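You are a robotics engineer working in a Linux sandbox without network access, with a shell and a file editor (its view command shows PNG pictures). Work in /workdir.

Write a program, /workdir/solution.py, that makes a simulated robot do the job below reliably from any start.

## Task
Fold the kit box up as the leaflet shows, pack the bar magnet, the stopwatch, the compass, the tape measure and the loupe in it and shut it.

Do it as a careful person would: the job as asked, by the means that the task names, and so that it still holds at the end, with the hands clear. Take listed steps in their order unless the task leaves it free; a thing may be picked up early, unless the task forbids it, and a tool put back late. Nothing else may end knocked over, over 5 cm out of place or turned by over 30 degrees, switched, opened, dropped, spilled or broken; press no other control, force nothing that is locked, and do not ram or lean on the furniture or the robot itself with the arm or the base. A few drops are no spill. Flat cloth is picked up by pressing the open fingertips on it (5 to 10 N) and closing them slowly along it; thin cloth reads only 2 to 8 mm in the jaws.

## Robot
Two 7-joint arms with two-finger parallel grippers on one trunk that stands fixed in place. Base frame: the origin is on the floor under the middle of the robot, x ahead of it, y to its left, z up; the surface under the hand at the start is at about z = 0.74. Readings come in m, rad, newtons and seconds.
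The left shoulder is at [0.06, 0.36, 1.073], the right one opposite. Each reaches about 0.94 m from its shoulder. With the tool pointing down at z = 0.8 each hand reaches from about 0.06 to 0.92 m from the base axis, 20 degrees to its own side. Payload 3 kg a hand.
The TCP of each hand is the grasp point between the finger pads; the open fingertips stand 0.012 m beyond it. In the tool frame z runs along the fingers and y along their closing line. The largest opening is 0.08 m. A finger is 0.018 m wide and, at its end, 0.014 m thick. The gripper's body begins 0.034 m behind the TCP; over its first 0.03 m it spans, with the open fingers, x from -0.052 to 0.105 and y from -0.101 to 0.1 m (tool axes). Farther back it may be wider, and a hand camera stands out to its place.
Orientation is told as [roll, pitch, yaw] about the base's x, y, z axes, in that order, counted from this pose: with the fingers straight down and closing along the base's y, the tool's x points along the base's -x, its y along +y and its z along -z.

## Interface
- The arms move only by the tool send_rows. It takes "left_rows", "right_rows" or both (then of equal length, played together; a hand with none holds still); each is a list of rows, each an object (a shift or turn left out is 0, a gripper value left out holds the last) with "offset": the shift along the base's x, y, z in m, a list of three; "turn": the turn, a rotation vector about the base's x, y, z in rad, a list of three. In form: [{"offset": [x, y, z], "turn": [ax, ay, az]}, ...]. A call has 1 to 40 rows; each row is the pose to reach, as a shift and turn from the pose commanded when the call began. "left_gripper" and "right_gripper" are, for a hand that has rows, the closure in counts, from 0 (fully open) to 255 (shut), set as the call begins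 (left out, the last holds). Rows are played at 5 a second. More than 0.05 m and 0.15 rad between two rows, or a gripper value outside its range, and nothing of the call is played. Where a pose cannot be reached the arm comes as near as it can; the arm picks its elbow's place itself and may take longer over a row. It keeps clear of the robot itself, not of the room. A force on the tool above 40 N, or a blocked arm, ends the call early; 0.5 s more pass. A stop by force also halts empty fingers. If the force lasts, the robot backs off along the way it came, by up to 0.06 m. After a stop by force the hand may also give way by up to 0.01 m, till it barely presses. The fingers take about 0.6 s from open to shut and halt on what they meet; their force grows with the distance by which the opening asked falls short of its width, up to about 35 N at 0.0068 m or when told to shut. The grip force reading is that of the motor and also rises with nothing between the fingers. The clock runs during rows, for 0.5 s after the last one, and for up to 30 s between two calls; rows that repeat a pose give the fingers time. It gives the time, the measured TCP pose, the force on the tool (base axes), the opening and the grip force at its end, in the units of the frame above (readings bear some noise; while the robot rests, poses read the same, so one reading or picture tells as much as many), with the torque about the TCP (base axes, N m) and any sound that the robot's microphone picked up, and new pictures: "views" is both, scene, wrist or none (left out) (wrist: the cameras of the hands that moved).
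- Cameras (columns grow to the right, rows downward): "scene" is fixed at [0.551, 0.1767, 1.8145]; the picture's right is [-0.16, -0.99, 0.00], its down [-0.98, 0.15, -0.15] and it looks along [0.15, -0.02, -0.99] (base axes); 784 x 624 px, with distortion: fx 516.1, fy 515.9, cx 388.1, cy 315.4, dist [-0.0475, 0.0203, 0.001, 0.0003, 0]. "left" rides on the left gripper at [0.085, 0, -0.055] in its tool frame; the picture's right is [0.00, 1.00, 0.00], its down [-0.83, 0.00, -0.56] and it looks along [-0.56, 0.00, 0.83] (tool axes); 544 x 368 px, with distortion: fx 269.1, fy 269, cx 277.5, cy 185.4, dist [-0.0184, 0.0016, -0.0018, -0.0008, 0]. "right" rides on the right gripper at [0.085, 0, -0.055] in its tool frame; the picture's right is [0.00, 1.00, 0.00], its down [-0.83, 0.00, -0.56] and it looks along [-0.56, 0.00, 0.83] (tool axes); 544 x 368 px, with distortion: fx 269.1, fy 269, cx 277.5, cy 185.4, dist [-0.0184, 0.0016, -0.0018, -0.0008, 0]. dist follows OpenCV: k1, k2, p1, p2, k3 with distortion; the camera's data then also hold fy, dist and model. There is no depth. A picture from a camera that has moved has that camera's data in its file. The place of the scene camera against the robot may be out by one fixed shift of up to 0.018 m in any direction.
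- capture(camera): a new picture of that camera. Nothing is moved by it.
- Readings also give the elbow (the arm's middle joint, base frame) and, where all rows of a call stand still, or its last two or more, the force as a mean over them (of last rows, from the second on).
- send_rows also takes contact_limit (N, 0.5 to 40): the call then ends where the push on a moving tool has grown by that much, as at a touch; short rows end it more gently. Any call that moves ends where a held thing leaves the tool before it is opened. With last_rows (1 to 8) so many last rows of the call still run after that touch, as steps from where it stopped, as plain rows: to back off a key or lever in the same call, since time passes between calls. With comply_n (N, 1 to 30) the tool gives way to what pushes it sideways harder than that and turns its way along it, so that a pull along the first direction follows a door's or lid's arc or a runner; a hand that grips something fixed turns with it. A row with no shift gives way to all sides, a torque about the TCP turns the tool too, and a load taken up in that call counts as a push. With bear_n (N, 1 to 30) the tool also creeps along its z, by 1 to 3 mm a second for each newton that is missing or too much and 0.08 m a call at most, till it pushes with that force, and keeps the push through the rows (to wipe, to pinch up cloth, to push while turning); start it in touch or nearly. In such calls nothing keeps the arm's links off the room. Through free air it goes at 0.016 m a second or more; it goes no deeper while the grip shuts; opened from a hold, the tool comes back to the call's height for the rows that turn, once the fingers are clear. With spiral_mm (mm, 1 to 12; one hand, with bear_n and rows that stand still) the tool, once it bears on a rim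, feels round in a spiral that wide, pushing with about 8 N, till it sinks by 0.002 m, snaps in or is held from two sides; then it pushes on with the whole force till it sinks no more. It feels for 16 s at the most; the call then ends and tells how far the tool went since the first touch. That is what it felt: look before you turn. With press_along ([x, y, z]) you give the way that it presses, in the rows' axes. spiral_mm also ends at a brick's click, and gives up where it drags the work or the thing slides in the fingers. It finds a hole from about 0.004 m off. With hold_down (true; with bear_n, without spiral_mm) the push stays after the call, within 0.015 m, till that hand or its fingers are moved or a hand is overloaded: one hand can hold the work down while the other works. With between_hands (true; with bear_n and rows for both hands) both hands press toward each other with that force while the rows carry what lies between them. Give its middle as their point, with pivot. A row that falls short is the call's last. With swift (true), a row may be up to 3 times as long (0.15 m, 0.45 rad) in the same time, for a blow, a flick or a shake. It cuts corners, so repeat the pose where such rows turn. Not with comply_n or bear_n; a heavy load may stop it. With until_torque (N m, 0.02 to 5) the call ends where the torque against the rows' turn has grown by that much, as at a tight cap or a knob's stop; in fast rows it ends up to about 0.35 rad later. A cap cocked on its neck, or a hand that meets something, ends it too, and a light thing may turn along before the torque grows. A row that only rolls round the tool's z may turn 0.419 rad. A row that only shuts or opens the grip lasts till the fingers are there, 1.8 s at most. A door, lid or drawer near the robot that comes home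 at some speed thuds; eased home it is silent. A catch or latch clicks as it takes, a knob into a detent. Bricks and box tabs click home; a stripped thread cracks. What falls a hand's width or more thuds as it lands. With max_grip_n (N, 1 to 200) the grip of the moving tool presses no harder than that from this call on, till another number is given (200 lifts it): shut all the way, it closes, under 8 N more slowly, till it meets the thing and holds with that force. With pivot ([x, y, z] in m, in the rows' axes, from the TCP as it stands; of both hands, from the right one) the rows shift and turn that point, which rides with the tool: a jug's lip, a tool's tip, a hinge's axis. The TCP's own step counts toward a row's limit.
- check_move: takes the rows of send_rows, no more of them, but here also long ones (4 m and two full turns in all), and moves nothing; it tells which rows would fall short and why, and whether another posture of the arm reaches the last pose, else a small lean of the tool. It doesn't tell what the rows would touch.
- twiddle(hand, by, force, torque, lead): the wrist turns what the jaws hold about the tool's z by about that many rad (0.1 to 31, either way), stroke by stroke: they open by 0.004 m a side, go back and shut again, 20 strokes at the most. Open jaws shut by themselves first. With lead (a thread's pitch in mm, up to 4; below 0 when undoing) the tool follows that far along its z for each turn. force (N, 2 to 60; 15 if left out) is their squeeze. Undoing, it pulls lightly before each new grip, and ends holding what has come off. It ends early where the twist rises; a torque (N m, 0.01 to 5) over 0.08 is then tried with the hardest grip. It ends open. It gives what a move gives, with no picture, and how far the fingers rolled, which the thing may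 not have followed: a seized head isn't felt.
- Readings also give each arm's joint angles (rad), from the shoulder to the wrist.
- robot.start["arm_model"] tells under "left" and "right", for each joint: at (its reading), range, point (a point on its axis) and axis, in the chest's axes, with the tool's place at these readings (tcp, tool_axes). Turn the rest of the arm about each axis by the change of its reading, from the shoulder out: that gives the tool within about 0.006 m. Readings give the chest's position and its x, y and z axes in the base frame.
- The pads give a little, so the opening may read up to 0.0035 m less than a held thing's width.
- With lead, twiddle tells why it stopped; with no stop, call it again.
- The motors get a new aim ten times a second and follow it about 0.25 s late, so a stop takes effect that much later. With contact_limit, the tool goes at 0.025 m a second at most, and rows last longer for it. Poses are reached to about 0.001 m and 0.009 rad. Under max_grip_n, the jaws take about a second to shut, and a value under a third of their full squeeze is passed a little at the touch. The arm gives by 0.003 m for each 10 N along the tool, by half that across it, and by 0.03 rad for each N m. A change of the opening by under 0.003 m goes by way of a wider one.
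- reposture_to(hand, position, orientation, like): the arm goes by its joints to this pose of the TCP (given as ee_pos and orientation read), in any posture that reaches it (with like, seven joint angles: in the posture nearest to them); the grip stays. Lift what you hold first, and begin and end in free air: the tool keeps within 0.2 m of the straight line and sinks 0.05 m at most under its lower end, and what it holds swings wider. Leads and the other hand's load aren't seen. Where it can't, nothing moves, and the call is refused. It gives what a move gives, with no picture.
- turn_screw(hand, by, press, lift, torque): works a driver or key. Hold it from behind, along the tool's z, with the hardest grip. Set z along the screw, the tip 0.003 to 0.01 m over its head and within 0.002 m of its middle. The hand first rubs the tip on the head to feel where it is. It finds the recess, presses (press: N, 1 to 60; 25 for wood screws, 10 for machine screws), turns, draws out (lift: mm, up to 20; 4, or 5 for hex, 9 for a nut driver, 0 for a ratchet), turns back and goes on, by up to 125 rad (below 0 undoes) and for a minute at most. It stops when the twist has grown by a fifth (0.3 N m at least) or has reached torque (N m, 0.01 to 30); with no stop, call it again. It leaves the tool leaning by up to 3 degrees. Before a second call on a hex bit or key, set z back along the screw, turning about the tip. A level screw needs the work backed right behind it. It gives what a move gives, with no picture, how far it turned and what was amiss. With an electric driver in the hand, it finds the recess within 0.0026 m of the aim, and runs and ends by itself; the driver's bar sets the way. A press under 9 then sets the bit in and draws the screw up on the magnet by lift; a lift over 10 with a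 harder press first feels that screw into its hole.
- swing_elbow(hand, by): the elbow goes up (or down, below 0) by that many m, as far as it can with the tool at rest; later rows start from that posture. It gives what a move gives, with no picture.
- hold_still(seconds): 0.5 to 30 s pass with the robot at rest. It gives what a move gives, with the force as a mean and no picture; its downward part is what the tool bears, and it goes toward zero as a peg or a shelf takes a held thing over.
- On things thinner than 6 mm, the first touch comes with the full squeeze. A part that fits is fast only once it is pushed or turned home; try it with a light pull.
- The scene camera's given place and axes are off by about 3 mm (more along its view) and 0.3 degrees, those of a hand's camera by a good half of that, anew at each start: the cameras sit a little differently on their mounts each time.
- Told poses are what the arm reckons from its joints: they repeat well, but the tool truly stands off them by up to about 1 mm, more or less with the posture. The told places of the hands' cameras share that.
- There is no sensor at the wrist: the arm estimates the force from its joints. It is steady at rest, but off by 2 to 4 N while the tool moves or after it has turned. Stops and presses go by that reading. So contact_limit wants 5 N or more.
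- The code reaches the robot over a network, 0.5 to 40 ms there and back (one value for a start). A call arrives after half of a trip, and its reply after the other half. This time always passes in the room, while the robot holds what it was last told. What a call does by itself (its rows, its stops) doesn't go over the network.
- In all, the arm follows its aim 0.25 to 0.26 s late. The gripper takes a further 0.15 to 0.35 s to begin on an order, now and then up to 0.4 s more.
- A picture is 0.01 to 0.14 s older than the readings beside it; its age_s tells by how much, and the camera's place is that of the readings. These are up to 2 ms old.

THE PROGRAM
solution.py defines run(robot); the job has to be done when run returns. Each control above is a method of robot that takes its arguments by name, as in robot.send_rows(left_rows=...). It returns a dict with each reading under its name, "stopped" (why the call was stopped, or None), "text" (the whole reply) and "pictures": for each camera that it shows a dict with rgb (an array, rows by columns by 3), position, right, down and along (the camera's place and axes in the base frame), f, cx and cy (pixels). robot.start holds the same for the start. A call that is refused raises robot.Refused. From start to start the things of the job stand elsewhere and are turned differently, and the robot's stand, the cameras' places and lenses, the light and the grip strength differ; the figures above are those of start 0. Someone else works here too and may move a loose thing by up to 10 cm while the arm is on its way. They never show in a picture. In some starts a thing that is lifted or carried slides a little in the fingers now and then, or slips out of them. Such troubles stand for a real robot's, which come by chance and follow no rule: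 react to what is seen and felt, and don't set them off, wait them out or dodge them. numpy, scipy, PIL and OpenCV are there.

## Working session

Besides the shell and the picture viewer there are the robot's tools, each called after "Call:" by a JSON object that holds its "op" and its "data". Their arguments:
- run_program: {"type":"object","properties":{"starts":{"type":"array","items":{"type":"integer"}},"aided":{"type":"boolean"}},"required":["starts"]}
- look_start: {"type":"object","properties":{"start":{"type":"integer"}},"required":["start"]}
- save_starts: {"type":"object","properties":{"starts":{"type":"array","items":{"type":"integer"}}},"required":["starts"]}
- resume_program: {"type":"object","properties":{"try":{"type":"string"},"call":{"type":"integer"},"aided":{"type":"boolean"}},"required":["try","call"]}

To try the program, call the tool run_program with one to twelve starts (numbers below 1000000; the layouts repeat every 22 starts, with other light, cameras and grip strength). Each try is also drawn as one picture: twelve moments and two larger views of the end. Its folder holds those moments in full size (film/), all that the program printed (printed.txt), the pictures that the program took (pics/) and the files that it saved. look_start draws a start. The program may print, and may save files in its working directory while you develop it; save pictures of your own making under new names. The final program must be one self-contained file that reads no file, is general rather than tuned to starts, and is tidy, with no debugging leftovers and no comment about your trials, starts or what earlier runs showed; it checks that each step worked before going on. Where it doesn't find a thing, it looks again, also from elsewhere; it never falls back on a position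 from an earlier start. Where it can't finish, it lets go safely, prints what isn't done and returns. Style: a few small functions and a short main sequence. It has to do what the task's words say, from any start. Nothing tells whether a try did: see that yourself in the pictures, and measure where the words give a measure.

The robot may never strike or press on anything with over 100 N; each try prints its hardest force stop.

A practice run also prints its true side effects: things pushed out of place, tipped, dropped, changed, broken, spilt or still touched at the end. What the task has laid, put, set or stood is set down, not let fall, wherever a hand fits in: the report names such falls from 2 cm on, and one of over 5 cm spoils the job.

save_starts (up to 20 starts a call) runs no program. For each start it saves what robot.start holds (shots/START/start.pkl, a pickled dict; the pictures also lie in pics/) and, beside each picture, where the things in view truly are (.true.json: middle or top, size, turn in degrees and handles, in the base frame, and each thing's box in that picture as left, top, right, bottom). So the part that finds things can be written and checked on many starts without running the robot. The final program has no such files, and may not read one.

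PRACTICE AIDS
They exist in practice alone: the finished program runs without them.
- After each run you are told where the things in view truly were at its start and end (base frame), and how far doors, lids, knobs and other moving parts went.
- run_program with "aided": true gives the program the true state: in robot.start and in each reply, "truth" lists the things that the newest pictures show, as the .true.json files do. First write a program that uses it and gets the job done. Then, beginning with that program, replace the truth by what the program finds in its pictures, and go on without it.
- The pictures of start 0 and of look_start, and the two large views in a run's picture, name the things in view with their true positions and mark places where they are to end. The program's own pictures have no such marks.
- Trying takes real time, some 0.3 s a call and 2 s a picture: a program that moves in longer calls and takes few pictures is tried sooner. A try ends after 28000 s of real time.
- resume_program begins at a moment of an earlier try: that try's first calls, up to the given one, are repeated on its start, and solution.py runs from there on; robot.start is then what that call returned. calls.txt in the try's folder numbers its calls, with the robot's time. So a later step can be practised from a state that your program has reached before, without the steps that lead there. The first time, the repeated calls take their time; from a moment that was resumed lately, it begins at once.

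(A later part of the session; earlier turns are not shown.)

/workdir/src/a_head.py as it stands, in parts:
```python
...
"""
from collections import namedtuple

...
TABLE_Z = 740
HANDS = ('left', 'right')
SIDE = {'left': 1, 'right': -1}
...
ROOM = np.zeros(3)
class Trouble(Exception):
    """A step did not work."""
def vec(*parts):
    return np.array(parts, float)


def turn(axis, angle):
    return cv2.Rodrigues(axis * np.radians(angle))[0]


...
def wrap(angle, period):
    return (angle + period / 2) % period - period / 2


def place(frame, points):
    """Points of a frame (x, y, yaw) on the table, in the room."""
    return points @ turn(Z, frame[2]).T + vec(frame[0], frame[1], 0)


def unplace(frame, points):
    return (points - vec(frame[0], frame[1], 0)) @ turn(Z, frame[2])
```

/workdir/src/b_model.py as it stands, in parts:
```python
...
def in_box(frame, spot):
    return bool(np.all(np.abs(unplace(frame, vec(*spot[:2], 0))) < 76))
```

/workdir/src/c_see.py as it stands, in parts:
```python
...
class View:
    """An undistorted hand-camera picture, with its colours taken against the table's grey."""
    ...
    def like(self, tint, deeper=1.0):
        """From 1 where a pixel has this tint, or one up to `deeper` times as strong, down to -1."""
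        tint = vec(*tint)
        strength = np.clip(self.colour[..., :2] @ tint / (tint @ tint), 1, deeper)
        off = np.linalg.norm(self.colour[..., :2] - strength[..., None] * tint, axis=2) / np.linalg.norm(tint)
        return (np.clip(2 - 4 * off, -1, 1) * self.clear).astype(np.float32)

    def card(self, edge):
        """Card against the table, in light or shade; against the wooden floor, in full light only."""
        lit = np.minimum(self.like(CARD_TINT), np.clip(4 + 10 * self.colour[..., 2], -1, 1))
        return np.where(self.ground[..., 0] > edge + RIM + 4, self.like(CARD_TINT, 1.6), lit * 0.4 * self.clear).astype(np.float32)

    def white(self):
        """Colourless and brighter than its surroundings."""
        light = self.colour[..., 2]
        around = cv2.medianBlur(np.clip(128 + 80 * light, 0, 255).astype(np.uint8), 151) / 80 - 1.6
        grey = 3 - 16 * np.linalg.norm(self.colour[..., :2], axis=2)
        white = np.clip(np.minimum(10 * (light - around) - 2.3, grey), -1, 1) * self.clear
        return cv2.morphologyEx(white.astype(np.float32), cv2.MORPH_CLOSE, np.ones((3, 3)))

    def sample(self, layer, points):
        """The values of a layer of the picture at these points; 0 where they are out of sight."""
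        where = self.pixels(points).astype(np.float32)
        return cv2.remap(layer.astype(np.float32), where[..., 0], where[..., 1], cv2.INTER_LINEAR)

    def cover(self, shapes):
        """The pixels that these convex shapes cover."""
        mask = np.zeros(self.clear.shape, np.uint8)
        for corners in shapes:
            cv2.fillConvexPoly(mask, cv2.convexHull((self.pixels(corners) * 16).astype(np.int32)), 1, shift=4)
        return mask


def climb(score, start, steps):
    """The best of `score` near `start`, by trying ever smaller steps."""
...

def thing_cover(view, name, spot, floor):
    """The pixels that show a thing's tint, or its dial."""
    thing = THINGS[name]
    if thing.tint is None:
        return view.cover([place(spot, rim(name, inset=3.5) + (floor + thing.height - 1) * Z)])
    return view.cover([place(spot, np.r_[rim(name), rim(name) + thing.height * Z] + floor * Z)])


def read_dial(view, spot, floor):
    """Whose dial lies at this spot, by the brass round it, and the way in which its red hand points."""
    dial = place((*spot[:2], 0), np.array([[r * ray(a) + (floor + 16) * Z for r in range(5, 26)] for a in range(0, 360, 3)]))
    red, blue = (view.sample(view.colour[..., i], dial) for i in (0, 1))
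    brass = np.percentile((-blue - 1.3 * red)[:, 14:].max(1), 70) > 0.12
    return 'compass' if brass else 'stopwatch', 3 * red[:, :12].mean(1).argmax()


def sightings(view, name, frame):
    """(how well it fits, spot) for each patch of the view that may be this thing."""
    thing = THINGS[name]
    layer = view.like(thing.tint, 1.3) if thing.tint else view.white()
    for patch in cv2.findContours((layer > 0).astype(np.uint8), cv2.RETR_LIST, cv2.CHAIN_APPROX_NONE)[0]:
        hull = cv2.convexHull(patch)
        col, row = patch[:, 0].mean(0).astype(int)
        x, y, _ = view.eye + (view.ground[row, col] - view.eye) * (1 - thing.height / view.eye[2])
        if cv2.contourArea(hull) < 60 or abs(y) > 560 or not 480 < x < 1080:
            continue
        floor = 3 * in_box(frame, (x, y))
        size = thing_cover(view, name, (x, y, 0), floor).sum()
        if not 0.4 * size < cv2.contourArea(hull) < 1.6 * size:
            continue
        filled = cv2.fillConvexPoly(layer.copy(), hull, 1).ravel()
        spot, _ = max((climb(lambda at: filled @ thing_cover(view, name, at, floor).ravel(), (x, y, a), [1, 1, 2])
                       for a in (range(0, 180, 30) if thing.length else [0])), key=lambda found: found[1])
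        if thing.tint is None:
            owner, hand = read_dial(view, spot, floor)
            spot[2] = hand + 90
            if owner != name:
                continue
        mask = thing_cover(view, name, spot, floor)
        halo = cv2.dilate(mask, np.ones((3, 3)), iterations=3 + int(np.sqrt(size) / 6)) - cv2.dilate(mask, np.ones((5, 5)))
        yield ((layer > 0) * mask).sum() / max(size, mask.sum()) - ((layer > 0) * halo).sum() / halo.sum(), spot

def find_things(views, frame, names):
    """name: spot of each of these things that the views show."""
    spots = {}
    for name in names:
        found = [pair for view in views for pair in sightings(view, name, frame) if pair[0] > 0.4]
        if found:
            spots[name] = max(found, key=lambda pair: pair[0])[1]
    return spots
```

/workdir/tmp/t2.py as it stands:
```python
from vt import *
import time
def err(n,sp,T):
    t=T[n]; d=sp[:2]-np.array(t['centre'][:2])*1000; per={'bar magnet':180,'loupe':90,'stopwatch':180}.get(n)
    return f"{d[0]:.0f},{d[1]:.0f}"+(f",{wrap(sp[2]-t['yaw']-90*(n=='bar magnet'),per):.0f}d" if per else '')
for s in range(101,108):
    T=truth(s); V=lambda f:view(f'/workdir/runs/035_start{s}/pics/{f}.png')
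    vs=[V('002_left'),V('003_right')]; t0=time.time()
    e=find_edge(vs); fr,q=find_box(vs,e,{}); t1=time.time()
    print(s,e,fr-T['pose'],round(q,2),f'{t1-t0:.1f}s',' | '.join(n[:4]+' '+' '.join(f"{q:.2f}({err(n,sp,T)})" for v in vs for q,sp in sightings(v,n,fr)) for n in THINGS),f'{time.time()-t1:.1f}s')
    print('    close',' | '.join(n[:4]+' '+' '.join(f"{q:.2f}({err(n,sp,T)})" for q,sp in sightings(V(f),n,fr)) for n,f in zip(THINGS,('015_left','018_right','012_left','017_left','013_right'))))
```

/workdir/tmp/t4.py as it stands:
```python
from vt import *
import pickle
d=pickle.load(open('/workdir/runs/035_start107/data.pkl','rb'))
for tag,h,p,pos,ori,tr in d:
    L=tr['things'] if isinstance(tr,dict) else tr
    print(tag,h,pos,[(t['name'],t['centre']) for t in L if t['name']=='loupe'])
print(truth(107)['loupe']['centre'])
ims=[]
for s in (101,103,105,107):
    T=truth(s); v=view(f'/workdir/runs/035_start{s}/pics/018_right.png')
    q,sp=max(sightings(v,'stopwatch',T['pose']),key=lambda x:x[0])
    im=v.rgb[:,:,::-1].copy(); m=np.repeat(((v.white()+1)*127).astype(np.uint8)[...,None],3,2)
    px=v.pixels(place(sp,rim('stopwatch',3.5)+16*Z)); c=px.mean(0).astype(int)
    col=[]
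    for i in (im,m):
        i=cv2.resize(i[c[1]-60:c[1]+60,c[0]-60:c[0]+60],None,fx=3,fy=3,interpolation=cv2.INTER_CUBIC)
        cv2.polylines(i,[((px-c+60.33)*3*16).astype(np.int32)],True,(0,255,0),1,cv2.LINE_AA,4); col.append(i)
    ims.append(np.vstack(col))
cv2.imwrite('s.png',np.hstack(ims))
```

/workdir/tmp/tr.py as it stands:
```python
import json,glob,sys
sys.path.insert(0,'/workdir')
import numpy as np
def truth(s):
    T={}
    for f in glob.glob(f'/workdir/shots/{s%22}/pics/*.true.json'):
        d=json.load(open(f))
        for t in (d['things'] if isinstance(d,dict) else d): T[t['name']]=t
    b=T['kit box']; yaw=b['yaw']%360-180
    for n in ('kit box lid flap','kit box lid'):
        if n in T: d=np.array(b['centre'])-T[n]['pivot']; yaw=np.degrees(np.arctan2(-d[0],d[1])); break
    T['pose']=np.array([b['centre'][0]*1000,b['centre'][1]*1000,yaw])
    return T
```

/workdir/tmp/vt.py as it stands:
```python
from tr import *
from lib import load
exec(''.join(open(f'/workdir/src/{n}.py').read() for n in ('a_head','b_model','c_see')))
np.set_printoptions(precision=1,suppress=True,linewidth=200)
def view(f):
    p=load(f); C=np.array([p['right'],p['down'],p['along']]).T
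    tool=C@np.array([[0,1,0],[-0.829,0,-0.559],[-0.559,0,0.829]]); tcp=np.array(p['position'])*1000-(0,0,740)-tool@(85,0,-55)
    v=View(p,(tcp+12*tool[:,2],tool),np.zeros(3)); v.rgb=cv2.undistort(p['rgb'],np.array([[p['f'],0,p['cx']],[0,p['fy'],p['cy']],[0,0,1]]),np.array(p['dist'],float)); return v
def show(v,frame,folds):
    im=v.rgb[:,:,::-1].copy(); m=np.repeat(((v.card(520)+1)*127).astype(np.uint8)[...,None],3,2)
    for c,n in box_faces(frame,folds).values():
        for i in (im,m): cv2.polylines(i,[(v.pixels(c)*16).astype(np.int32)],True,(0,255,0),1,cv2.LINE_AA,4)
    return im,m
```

View /workdir/tmp/s.png

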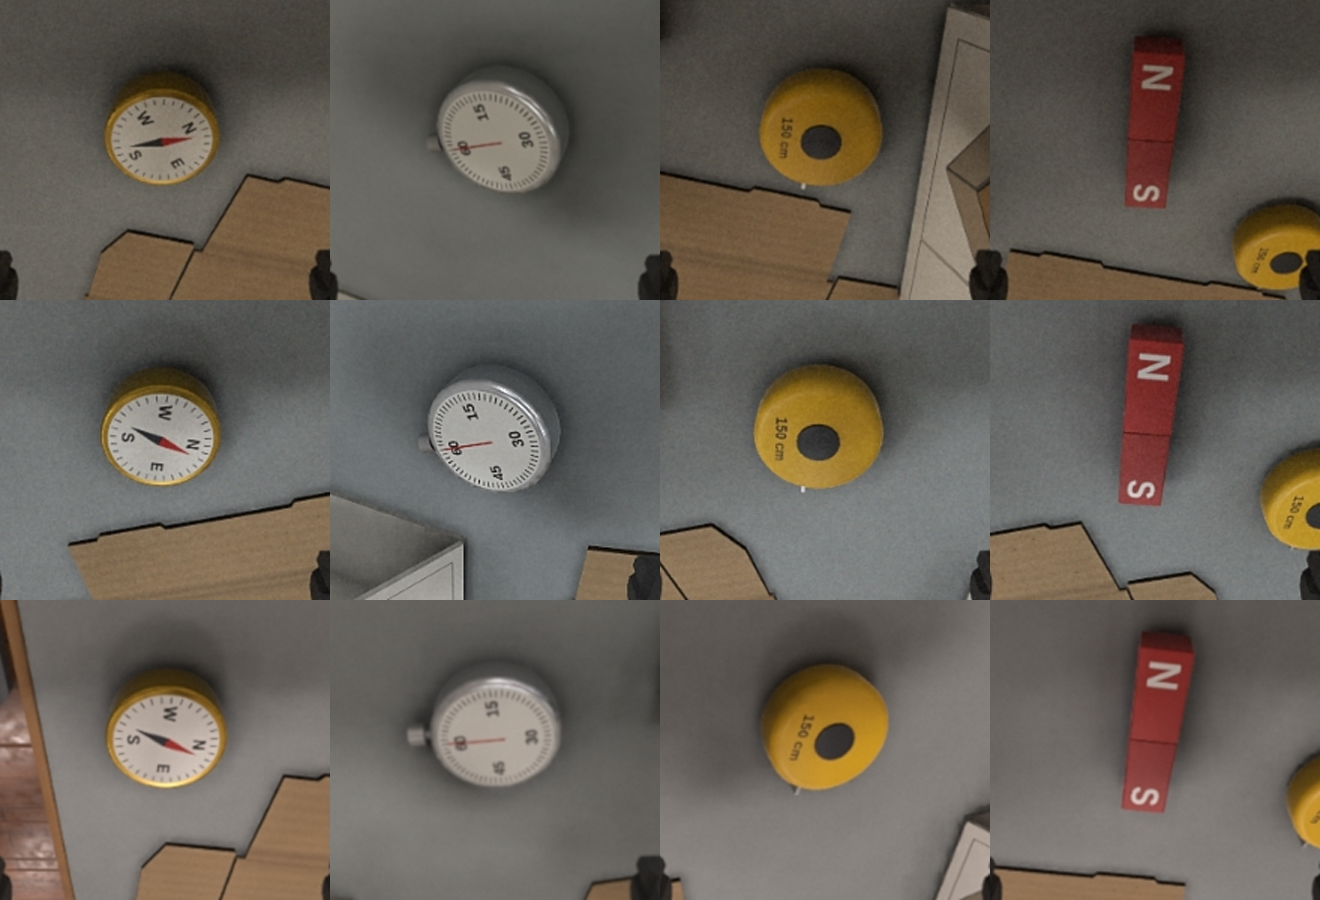

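```bash
cd /workdir/tmp && ls ../runs/035_start107 ../runs/035_start107/pics | head -40; cat ../runs/035_start107/printed.txt | cut -c1-200; sed -i '2,7d' t4.py && python3 t4.py
```

```text
../runs/035_start107:
calls.txt
film
film.png
pics
printed.txt
solution.py

../runs/035_start107/pics:
000_left.json
000_left.png
000_right.json
000_right.png
000_scene.json
000_scene.png
002_left.json
002_left.png
003_right.json
003_right.png
004_scene.json
004_scene.png
005_left.json
005_left.png
006_right.json
006_right.png
008_left.json
008_left.png
009_right.json
009_right.png
012_left.json
012_left.png
013_right.json
013_right.png
015_left.json
015_left.png
017_left.json
017_left.png
018_right.json
018_right.png
019_scene.json
1 survey: l [590.  250.  339.7] F[-0.9 -0.6  1.4] g80.0 e0.35 | r [ 590.2 -250.7  340.1] F[-0.1  2.8 -1.4] g80.0 e-0.35
[0.131, -0.033, 0.072, 2.053, 0.003, 1.124, 0.202] [0.255, -0.033, -0.051, 2.054, 0.0, 1.122, 0.202]
   T  box [0.701, 0.079, 0.741] yaw 3.4 tilt 0 
5 blank: l [700.5 209.2 219.9] F[-0.9 -1.4  0. ] g80.0 e0.32 | r [ 700.8 -171.2  219.9] F[-0.1  0.4  0.2] g80.0 e-0.29
6 compass: l [656.5 315.9  74.8] F[-2.9  2.1  1.8] g80.0 e0.38 | r [ 598.4 -346.5   74.1] F[ 0.6 -3.2 -2.5] g80.0 e-0.37
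7 bar magnet: l [739.9 335.5  74. ] F[-2.6  1.6  1.3] g80.0 e0.39
8 tape measure: l [809.1 277.6  75.3] F[-3.1  0.9 -0.4] g80.0 e0.35 | r [ 890.1 -316.7   70.3] F[ 0.5 -3.3 -2.5] g80.0 e-0.35
   T  box [0.701, 0.079, 0.741] yaw 3.4 tilt 0 
Traceback (most recent call last):
  File "solution.py", line 311, in run
    print({n:np.round((V(*T2[n]['centre'])-T[n]['centre'])*1000) for n in T2 if n in T and np.linalg.norm(V(*T2[n]['centre'])-T[n]['centre'])>0.003})
                                                                                                             ~~~~~^^^^^^^^^^
KeyError: 'centre'
```

View /workdir/tmp/s.png

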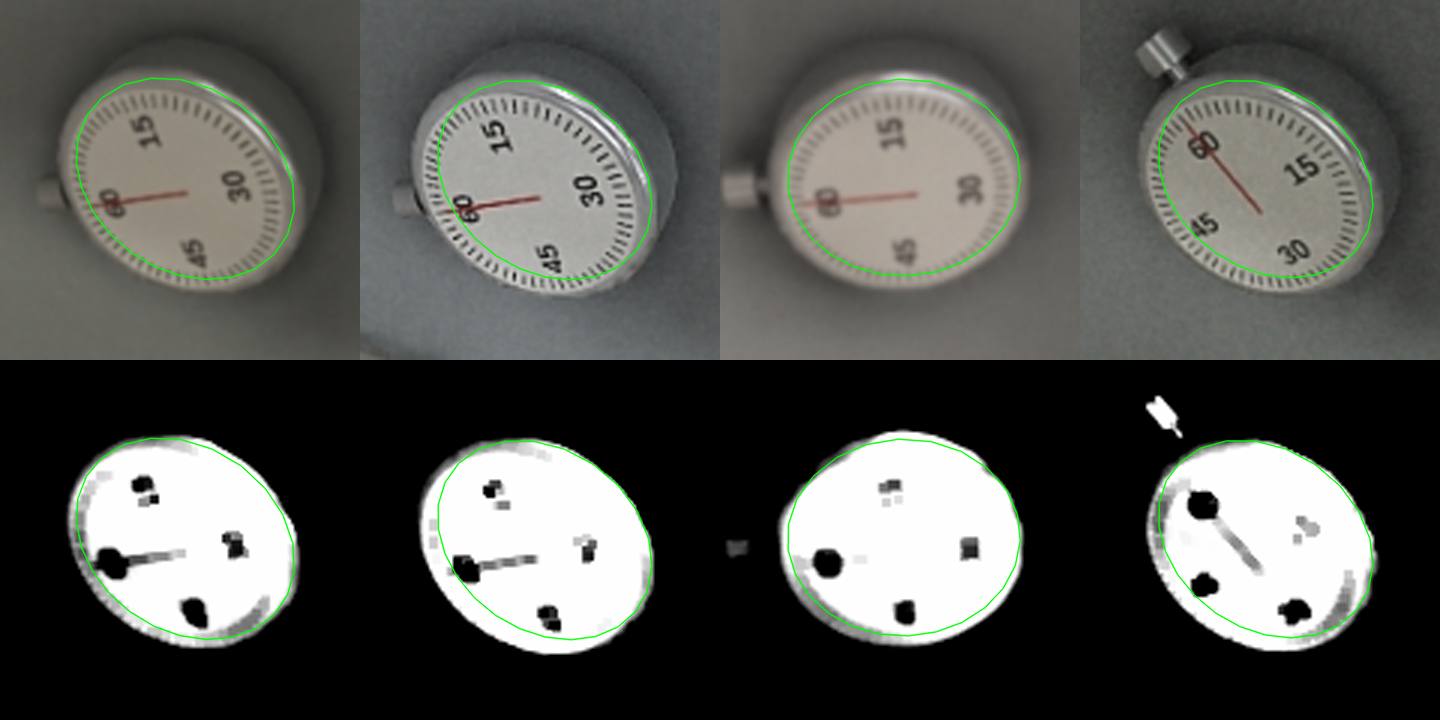

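```bash
cd /workdir && python3 - <<'E'
s=open('src/c_see.py').read()
i=s.index('def thing_cover(view'); j=s.index('def find_things(')
s=s[:i]+'''def thing_cover(view, name, spot, floor):
    """The pixels that show a thing's tint, or its dial."""
    thing = THINGS[name]
    if thing.tint is None:
        return view.cover([place(spot, rim(name, inset=3) + (floor + thing.height - 1) * Z)])
    return view.cover([place(spot, np.r_[rim(name), rim(name) + thing.height * Z] + floor * Z)])


def read_dial(view, middle):
    """Whose dial this is, by the brass round it, and the way in which its red hand points."""
    dial = middle + np.array([[r * ray(a) for r in range(6, 26)] for a in range(0, 360, 3)])
    red, blue = (view.sample(view.colour[..., i], dial) for i in (0, 1))
    brass = np.percentile((-blue - 1.3 * red)[:, 13:].max(1), 75) > 0.1
    return 'compass' if brass else 'stopwatch', 3 * red[:, :12].mean(1).argmax()


def sightings(view, name, frame):
    """(how well it fits, spot) for each patch of the view that may be this thing."""
    thing = THINGS[name]
    layer = view.like(thing.tint, 1.3) if thing.tint else view.white()
    for patch in cv2.findContours((layer > 0).astype(np.uint8), cv2.RETR_LIST, cv2.CHAIN_APPROX_NONE)[0]:
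        hull = cv2.convexHull(patch)
        if cv2.contourArea(hull) < 60:
            continue
        shadow = cv2.moments(view.ground[hull[..., 1], hull[..., 0], :2].astype(np.float32))
        sight = vec(shadow['m10'], shadow['m01'], 0) / max(shadow['m00'], 1) - view.eye
        level = thing.height / 2 if thing.tint else thing.height - 1
        floor = 3 * in_box(frame, view.eye + sight * (1 - level / view.eye[2]))
        x, y, z = view.eye + sight * (1 - (floor + level) / view.eye[2])
        size = thing_cover(view, name, (x, y, 0), floor).sum()
        if abs(y) > 560 or not 480 < x < 1080 or not 0.4 * size < cv2.contourArea(hull) < 1.6 * size:
            continue
        if thing.tint:
            filled = cv2.fillConvexPoly(layer.copy(), hull, 1).ravel()
            spot, _ = max((climb(lambda at: filled @ thing_cover(view, name, at, floor).ravel(), (x, y, a), [1, 1, 2])
                           for a in (range(0, 180, 30) if thing.length else [0])), key=lambda found: found[1])
        else:
            owner, pointer = read_dial(view, vec(x, y, z))
            spot = vec(x, y, pointer + 90)
            if owner != name:
                continue
        mask = thing_cover(view, name, spot, floor)
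        halo = cv2.dilate(mask, np.ones((3, 3)), iterations=3 + int(np.sqrt(size) / 6)) - cv2.dilate(mask, np.ones((5, 5)))
        yield ((layer > 0) * mask).sum() / max(size, mask.sum()) - ((layer > 0) * halo).sum() / halo.sum(), spot


'''+s[j:]
open('src/c_see.py','w').write(s.replace("> 0.1\n","> 0.1\n    print(end=f'[{np.percentile((-blue - 1.3 * red)[:, 13:].max(1), 75):.2f}]')\n"))
E
cd tmp && python3 t2.py; cd ..; sed -i "/print(end=/d" src/c_see.py; python3 - <<'E'
import cv2,numpy as np
a=[cv2.imread(f'/workdir/runs/035_start107/pics/{f}.png') for f in ('003_right','006_right','009_right','013_right')]
cv2.imwrite('/workdir/tmp/s.png',np.vstack([np.hstack(a[:2]),np.hstack(a[2:])]))
E
cat runs/035_start107/pics/013_right.json | head -c 600; cat runs/035_start107/calls.txt | cut -c1-150
```

```text
[-0.01][0.22][-0.02][-0.01][-0.01][0.22][-0.02][-0.01]101 519.0 [-0.5 -0.5 -0.1] 0.97 1.5s bar  0.67(-7,-4,5d) | stop 0.90(-9,7,-7d) 0.04(115,531,-31d) 0.91(-7,-4,-1d) | comp 0.92(-2,-1) | tape 0.74(-5,-0) | loup 0.57(-0,-1,13d) 0.4s
[0.00][0.00][0.62]    close bar  0.76(-1,-1,0d) | stop 0.91(-5,-3,5d) | comp 0.78(-0,1) | tape 0.71(-1,-2) | loup 0.63(1,0,-1d)
[0.28][-0.01][0.28][-0.01][-0.01]102 517.0 [-0.5 -2.  -0.3] 0.97 1.7s bar  0.70(1,-2,1d) | stop 0.93(-8,-1,2d) | comp 0.85(2,-3) | tape 0.77(1,-4) | loup 0.58(-1,-2,-5d) 0.3s
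[-0.00][-0.00][0.60]    close bar  0.80(-2,-2,0d) | stop 0.24(174,91,-25d) 0.92(-4,-2,11d) | comp 0.83(-1,-3) | tape 0.77(-2,-4) | loup 0.63(1,-3,-1d)
[0.22][-0.03][-0.01][-0.01][0.22][-0.03][-0.01]103 516.0 [-3.  -1.  -0.5] 0.96 1.5s bar  0.70(-4,-1,0d) | stop -0.18(146,179,88d) 0.92(-10,-10,-2d) | comp 0.88(-3,-1) | tape 0.74(-5,-0) 0.49(-5,-10) | loup 0.58(-1,-7,2d) 0.4s
[-0.01][0.55]    close bar  0.81(-2,2,0d) | stop 0.93(-0,-1,4d) | comp 0.86(-2,1) | tape 0.79(-2,0) | loup 0.63(3,0,2d)
[0.15][-0.00][-0.01][0.15][-0.00][-0.01]104 519.0 [-0.5  1.5 -0.4] 0.97 1.5s bar  0.68(-3,-1,1d) | stop 0.17(208,532,-55d) 0.94(-7,-2,-1d) | comp 0.95(-1,-1) | tape 0.71(-2,-1) 0.70(-1,-2) | loup 0.50(-1,1,-14d) 0.3s
[0.00][0.58]    close bar  0.75(-0,0,-1d) | stop 0.96(-4,-4,5d) | comp 0.82(-0,3) | tape 0.74(1,1) | loup 0.60(-0,1,0d)
[0.21][-0.01][-0.01][0.21][-0.01]105 518.0 [-1.5 -2.   0. ] 0.98 1.5s bar  0.63(-1,1,-1d) | stop 0.27(148,530,-42d) 0.92(-8,-5,0d) | comp 0.90(-1,2) | tape 0.74(2,2) | loup 0.52(-0,-5,-5d) 0.3s
[-0.01][0.59]    close bar  0.80(1,1,0d) | stop 0.94(-3,-3,6d) | comp 0.87(1,0) | tape 0.81(2,1) | loup 0.61(2,-0,-1d)
[0.25][-0.01][-0.01][0.25][-0.01][-0.01]106 519.5 [0.5 1.  0.3] 0.97 1.5s bar  0.70(-3,-2,0d) | stop 0.31(120,625,-45d) 0.95(-2,-2,0d) | comp 0.85(-0,-0) | tape 0.74(-2,-2) | loup 0.60(3,-2,6d) 0.3s
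[-0.01][0.62]    close bar  0.81(0,-1,0d) | stop 0.91(-3,-1,6d) | comp 0.81(0,1) | tape 0.73(0,-0) | loup 0.65(2,1,-2d)
[0.00][0.25][0.01][0.01][-0.00][0.00][0.25][0.01][0.01][-0.00]107 518.0 [ 0.  -4.5 -0.4] 0.98 1.5s bar  0.67(2,-4,0d) | stop 0.60(4,1,44d) 0.13(128,576,2d) 0.21(109,139,-49d) 0.90(-5,-2,5d) | comp 0.94(3,-4) | tape 0.76(5,-5) | loup 0.58(0,-5,4d) 0.3s
[-0.00][0.61]    close bar  0.79(-4,1,-1d) | stop 0.91(-2,1,8d) | comp 0.83(-3,0) | tape 0.75(-3,-1) | loup 0.63(0,-14,1d)
{"position": [0.598, -0.432, 0.881], "right": [-1.0, 0.0007, 0.0001], "down": [0.0006, 0.8273, 0.5618], "along": [0.0003, 0.5618, -0.8273], "f": 269.1, "cx": 277.5, "cy": 185.4, "fy": 269.0, "dist": [-0.0184, 0.0016, -0.0018, -0.0008, 0], "model": "radial", "age_s": 0.119}1 1.6 s send_rows
2 1.6 s capture
3 1.7 s capture
4 1.7 s capture
5 1.8 s capture
6 1.8 s capture
7 3.7 s send_rows
8 3.8 s capture
9 3.8 s capture
10 7.5 s send_rows
11 7.5 s capture
12 7.6 s capture
13 9.3 s send_rows
14 9.3 s capture
15 12.0 s send_rows
16 12.1 s capture
17 12.1 s capture
18 12.2 s capture
19 12.2 s capture
20 12.3 s capture
```

```bash
cd /workdir && python3 - <<'E'
import cv2,numpy as np,glob
fs=sorted(glob.glob('runs/035_start107/film/*.png')); print(fs)
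a=[cv2.imread(f'/workdir/runs/035_start107/pics/{f}.png')[200:480,480:760] for f in ('000_scene','004_scene','019_scene')]
cv2.imwrite('/workdir/tmp/s.png',cv2.resize(np.hstack(a),None,fx=1.6,fy=1.6))
E
cd tmp; python3 - <<'E'
from vt import *
T=truth(107); print(T['loupe']['centre'])
for f in ('000_right','003_right','006_right','009_right','013_right','018_right','021_right'):
    print(f,list(sightings(view(f'/workdir/runs/035_start107/pics/{f}.png'),'loupe',T['pose'])))
E
```

```text
['runs/035_start107/film/00_0s.png', 'runs/035_start107/film/01_0s.png', 'runs/035_start107/film/02_2s.png', 'runs/035_start107/film/03_2s.png', 'runs/035_start107/film/04_2s.png', 'runs/035_start107/film/05_8s.png', 'runs/035_start107/film/06_8s.png', 'runs/035_start107/film/07_12s.png', 'runs/035_start107/film/08_12s.png', 'runs/035_start107/film/09_12s.png', 'runs/035_start107/film/10_12s.png', 'runs/035_start107/film/11_12s.png']
[0.598, -0.346, 0.751]
000_right [(np.float64(0.6229787234042553), array([ 598.4, -350.2,    5. ]))]
003_right [(np.float64(0.5825581395348837), array([ 598.1, -351.4,    5. ]))]
006_right [(np.float64(0.5822637106184364), array([ 597.7, -350.2,   -2. ]))]
009_right [(np.float64(0.6067796610169491), array([ 598.2, -349.1,    0. ]))]
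013_right [(np.float64(0.6307508464449313), array([ 598.3, -360.1,    2. ]))]
018_right []
021_right []
```

View /workdir/tmp/s.png

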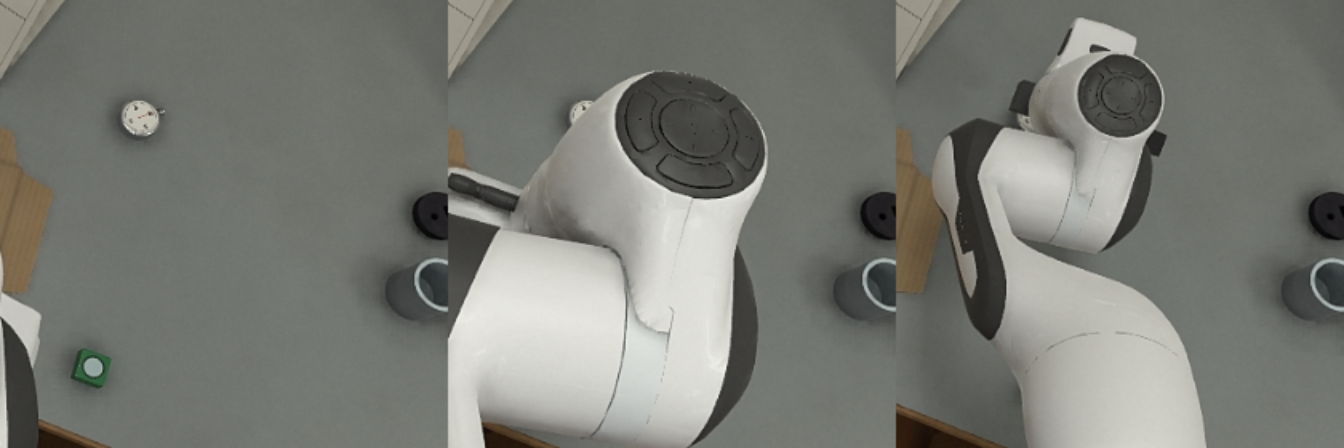

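```bash
cd /workdir && cat > src/d_move.py <<'E'
# ---------------------------------------------------------------- moving
# A pose is the point between the fingertips and a lean: (x, y, z, yaw, roll, pitch). With no
# lean the fingers point down, the jaws lie along Y and the camera is on the robot's side.

DOWNWARD = np.diag([-1.0, 1, -1])
OPEN = 80


def axes(lean):
    return turn(Y, lean[2]) @ turn(X, lean[1]) @ turn(Z, lean[0]) @ DOWNWARD


def lean_of(hand, R):
    """The lean with these tool axes, its yaw within the range of that wrist."""
    yaw, roll, pitch = Rotation.from_matrix(R @ DOWNWARD).as_euler('zxy', degrees=True)
    return wrap(yaw + 60 * SIDE[hand], 360) - 60 * SIDE[hand], roll, pitch


def pose(tip, lean):
    return np.r_[tip, lean].astype(float)


def above(at, rise):
    return at + vec(0, 0, rise, 0, 0, 0)


def level(at, height):
    return above(at, height - at[2])


def counts(gap):
    return int(round(255 * (1 - min(gap, OPEN) / OPEN)))


class Rig:
    """The two hands. Poses are given in `frame`; a move that ends early raises Trouble."""

    def __init__(self, robot):
        self.robot, self.reply = robot, robot.start
        self.frame = ROOM
        self.mount = {hand: np.zeros(3) for hand in HANDS}
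        self.clicks = 0

    def tool(self, hand):
        """The fingertips' place and the tool's axes in the room."""
        R = Rotation.from_euler('xyz', self.reply[hand + '_orientation']).as_matrix() @ DOWNWARD
        return vec(*self.reply[hand + '_ee_pos']) * 1000 - TABLE_Z * Z + 12 * R[:, 2], R

    def pose(self, hand):
        tip, R = self.tool(hand)
        return pose(unplace(self.frame, tip), lean_of(hand, turn(Z, -self.frame[2]) @ R))

    def gap(self, hand):
        return self.reply[hand + '_finger_gap'] * 1000

    def row(self, hand, at):
        tip, R = self.tool(hand)
        goal = turn(Z, self.frame[2]) @ axes(at[3:])
        offset = place(self.frame, at[:3]) - tip - 12 * (goal[:, 2] - R[:, 2])
        return {'offset': (offset / 1000).tolist(), 'turn': Rotation.from_matrix(goal @ R.T).as_rotvec().tolist()}

    def send(self, **call):
        self.reply = self.robot.send_rows(**call)
        text = self.reply['text']
        self.clicks += sum(line.count('click') for line in text.splitlines() if line.startswith('heard'))
        return self.reply['stopped'] or ('out of reach' in text and 'a pose is out of reach')

    def play(self, paths, step=40, **options):
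        """Take the hands through their poses together, by `step` mm a row at most."""
        corners = np.array([[self.pose(hand), *path] for hand, path in paths.items()]).swapaxes(0, 1)
        poses = []
        for a, b in zip(corners, corners[1:]):
            rows = max(np.linalg.norm((b - a)[:, :3], axis=1).max() / step, np.abs(b - a)[:, 3:].sum(1).max() / 7.5, 1)
            poses += list(np.linspace(a, b, int(np.ceil(rows)) + 1)[1:])
        while poses:
            batch = list(takewhile(lambda at: np.abs(at - poses[0])[:, 3].max() < 140, poses[:40]))
            poses = poses[len(batch):]
            stop = self.send(**{hand + '_rows': [self.row(hand, at[i]) for at in batch] for i, hand in enumerate(paths)}, **options)
            if stop and 'contact_limit' in options:
                return
            if stop:
                raise Trouble(stop)

    def move(self, hand, *path, gap=None, **options):
        if gap is not None:
            options[hand + '_gripper'] = counts(gap)
        self.play({hand: path}, **options)

    def grip(self, hand, gap, force=200):
        """Open or shut the jaws where they are; the opening that they come to."""
        self.send(**{hand + '_rows': [{'offset': [0, 0, 0]}] * 3, hand + '_gripper': counts(gap)}, max_grip_n=force)
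        return self.gap(hand)

    def lift(self, hand, rise):
        self.move(hand, *(above(self.pose(hand), z) for z in (2, 5, 10, rise)))

    def feel_down(self, hand, depth, step=0.8):
        """Sink by `depth`, or till the hand meets something."""
        self.move(hand, above(self.pose(hand), -depth), step=step, contact_limit=5)

    def bear(self, hand, force, *path, step=10):
        """Push down with this force along the path, and keep pushing till the hand is moved."""
        self.move(hand, *path, *[path[-1] if path else self.pose(hand)] * 5, step=step,
                  bear_n=force, press_along=[0, 0, -1], hold_down=True)

    def press(self, hand, at, force):
        """Set the fingertips on card that lies on the table and hold it down."""
        start = level(at, 9 + 9 * np.sin(np.radians(abs(at[4]))))
        self.move(hand, above(start, 25), above(start, 6), start)
        self.feel_down(hand, 10)
        self.bear(hand, force)

    def wait(self, seconds):
        self.reply = self.robot.hold_still(seconds=seconds)

    def views(self, *hands):
        self.wait(0.5)
        return [View(self.robot.capture(camera=hand)['pictures'][hand], self.tool(hand), self.mount[hand]) for hand in hands]

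    def withdraw(self, left):
        """Raise both hands, then take the left one to this pose in the room and the right one to its mirror image."""
        self.frame = ROOM
        ends = {'left': left, 'right': left * (1, -1, 1, -1, -1, 1)}
        self.play({hand: [level(self.pose(hand), max(self.pose(hand)[2], 210)), ends[hand]] for hand in HANDS},
                  left_gripper=0, right_gripper=0)

    def let_go(self):
        """Open the jaws of a hand that pinches card, without lifting the card."""
        for hand in HANDS:
            if self.gap(hand) < 30:
                self.grip(hand, 34)


E
sed -i 's/^from collections import namedtuple/from collections import namedtuple\nfrom itertools import product, takewhile/' src/a_head.py
grep -h "out of reach" -r runs/*/printed.txt | cut -c1-420 | sort -u | head -5; grep -h "  ! " -r runs/*/printed.txt | cut -c1-260 | sed 's/^  ! [0-9]* //' | sort -u | head -40
```

```text
  ! 10 press ['left hand out of reach, approached as far as the arm can: row 1 (row 1: the arm would meet the other arm; short by 0.028 m and 0.017 rad)']
  ! 11 lid 161 ['right hand out of reach, approached as far as the arm can: row 1 (row 1: the arm would meet the other arm; short by 0.004 m and 0.0 rad)']
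  ! 11 lift ['left hand out of reach, approached as far as the arm can: row 1 (row 1: the arm would meet the other arm; short by 0.028 m and 0.017 rad)']
  ! 12 lift ['left hand out of reach, approached as far as the arm can: row 1 (row 1: the arm would meet the other arm; short by 0.028 m and 0.017 rad)']
  ! 15 None ['left hand out of reach, approached as far as the arm can: row 2 (row 2: the arm would meet the other arm; short by 0.036 m and 0.017 rad)']
F12 ['heard: click, click']
None ["stopped in row 1 (left hand): the force on the tool changed by as much as was asked; the commanded pose now lies on the row's line, as far along as the tool got"]
None ['left hand out of reach, approached as far as the arm can: row 1 (row 1: the arm would meet the other arm; short by 0.008 m and 0.0 rad)']
None ['left hand out of reach, approached as far as the arm can: row 1 (row 1: the arm would meet the other arm; short by 0.029 m and 0.0 rad)']
None ['left hand out of reach, approached as far as the arm can: row 1 (row 1: the arm would meet the other arm; short by 0.032 m and 0.0 rad)']
None ['left hand out of reach, approached as far as the arm can: row 1 (row 1: the arm would meet the other arm; short by 0.034 m and 0.0 rad)']
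None ['left hand out of reach, approached as far as the arm can: row 1 (row 1: the arm would meet the other arm; short by 0.035 m and 0.0 rad)']
None ['left hand out of reach, approached as far as the arm can: row 1 (row 1: the arm would meet the other arm; short by 0.039 m and 0.0 rad)']
None ['left hand out of reach, approached as far as the arm can: row 2 (row 2: the arm would meet the other arm; short by 0.004 m and 0.0 rad)']
None ['left hand out of reach, approached as far as the arm can: row 2 (row 2: the arm would meet the other arm; short by 0.022 m and 0.0 rad)']
None ['left hand out of reach, approached as far as the arm can: row 2 (row 2: the arm would meet the other arm; short by 0.03 m and 0.0 rad)']
None ['left hand out of reach, approached as far as the arm can: row 2 (row 2: the arm would meet the other arm; short by 0.036 m and 0.017 rad)']
None ['left hand out of reach, approached as far as the arm can: row 6 (row 6: the arm would meet the other arm; short by 0.015 m and 0.0 rad)']
None ['stopped in row 1 (left hand): the force on the tool passed its limit at 40 N (the readings are from after the stop); the commanded pose is now the measured one']
None ['stopped in row 1 (left hand): the force on the tool passed its limit at 44 N (the readings are from after the stop); the commanded pose is now the measured one']
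None ['stopped in row 1 (right hand): the force on the tool passed its limit at 40 N (the readings are from after the stop); the commanded pose is now the measured one']
None ['stopped in row 2 (right hand): the force on the tool passed its limit at 40 N (the readings are from after the stop); the commanded pose is now the measured one']
None ['stopped in row 5 (left hand): the force on the tool passed its limit at 40 N (the readings are from after the stop); the commanded pose is now the measured one']
None ['stopped in row 5 (right hand): the force on the tool passed its limit at 40 N (the readings are from after the stop); the commanded pose is now the measured one']
at100 ['left hand out of reach, approached as far as the arm can: row 6 (row 6: the arm would meet the other arm; short by 0.003 m and 0.0 rad)']
at110 ['the left forearm leant on something, up to 36 N', 'hardest press of base, trunk or arm so far: 35 N', 'stopped in row 4 (left hand): the arm was blocked (forearm on something outside); the commanded pose is now the measured one']
at125 ['hardest press of base, trunk or arm so far: 35 N']
at30 ['the left forearm leant on something, up to 16 N', 'stopped in row 3 (left hand): the arm was blocked (forearm on something outside); the commanded pose is now the measured one']
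at60 ['the left forearm leant on something, up to 26 N', 'stopped in row 2 (left hand): the arm was blocked; the commanded pose is now the measured one']
at90 ['the left forearm leant on something, up to 10 N', 'hardest press of base, trunk or arm so far: 33 N', 'stopped in row 4 (left hand): the arm was blocked; the commanded pose is now the measured one']
back ['hardest press of base, trunk or arm so far: 35 N']
back ['the left forearm leant on something, up to 11 N', 'stopped in row 3 (left hand): the arm was blocked (forearm on something outside); the commanded pose is now the measured one']
back ['the left forearm leant on something, up to 34 N', 'hardest press of base, trunk or arm so far: 33 N', 'stopped in row 4 (left hand): the arm was blocked (forearm on something outside); the commanded pose is now the measured one']
back ['the left forearm leant on something, up to 36 N', 'hardest press of base, trunk or arm so far: 35 N', 'stopped in row 2 (left hand): the arm was blocked (forearm on something outside); the commanded pose is now the measured one']
drag ['stopped in row 2 (right hand): the force on the tool passed its limit at 40 N (the readings are from after the stop); the commanded pose is now the measured one']
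edge ["stopped in row 10 (left hand): the force on the tool changed by as much as was asked; the commanded pose now lies on the row's line, as far along as the tool got"]
edge ["stopped in row 5 (left hand): the force on the tool changed by as much as was asked; the commanded pose now lies on the row's line, as far along as the tool got"]
lid 156 ['right hand out of reach, approached as far as the arm can: row 14 (row 14: the arm would meet the other arm; short by 0.004 m and 0.0 rad)']
lid 161 ['right hand out of reach, approached as far as the arm can: row 1 (row 1: the arm would meet the other arm; short by 0.004 m and 0.0 rad)']
lift ['left hand out of reach, approached as far as the arm can: row 1 (row 1: the arm would meet the other arm; short by 0.028 m and 0.017 rad)']
lift ['left hand out of reach, approached as far as the arm can: row 1 (row 1: the arm would meet the other arm; short by 0.031 m and 0.017 rad)']
lift ['left hand out of reach, approached as far as the arm can: row 1 (row 1: the arm would meet the other arm; short by 0.032 m and 0.017 rad)']
lift ['left hand out of reach, approached as far as the arm can: row 1 (row 1: the arm would meet the other arm; short by 0.034 m and 0.017 rad)']
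press ['left hand out of reach, approached as far as the arm can: row 1 (row 1: the arm would meet the other arm; short by 0.026 m and 0.017 rad)']
press ['left hand out of reach, approached as far as the arm can: row 1 (row 1: the arm would meet the other arm; short by 0.028 m and 0.017 rad)']
```

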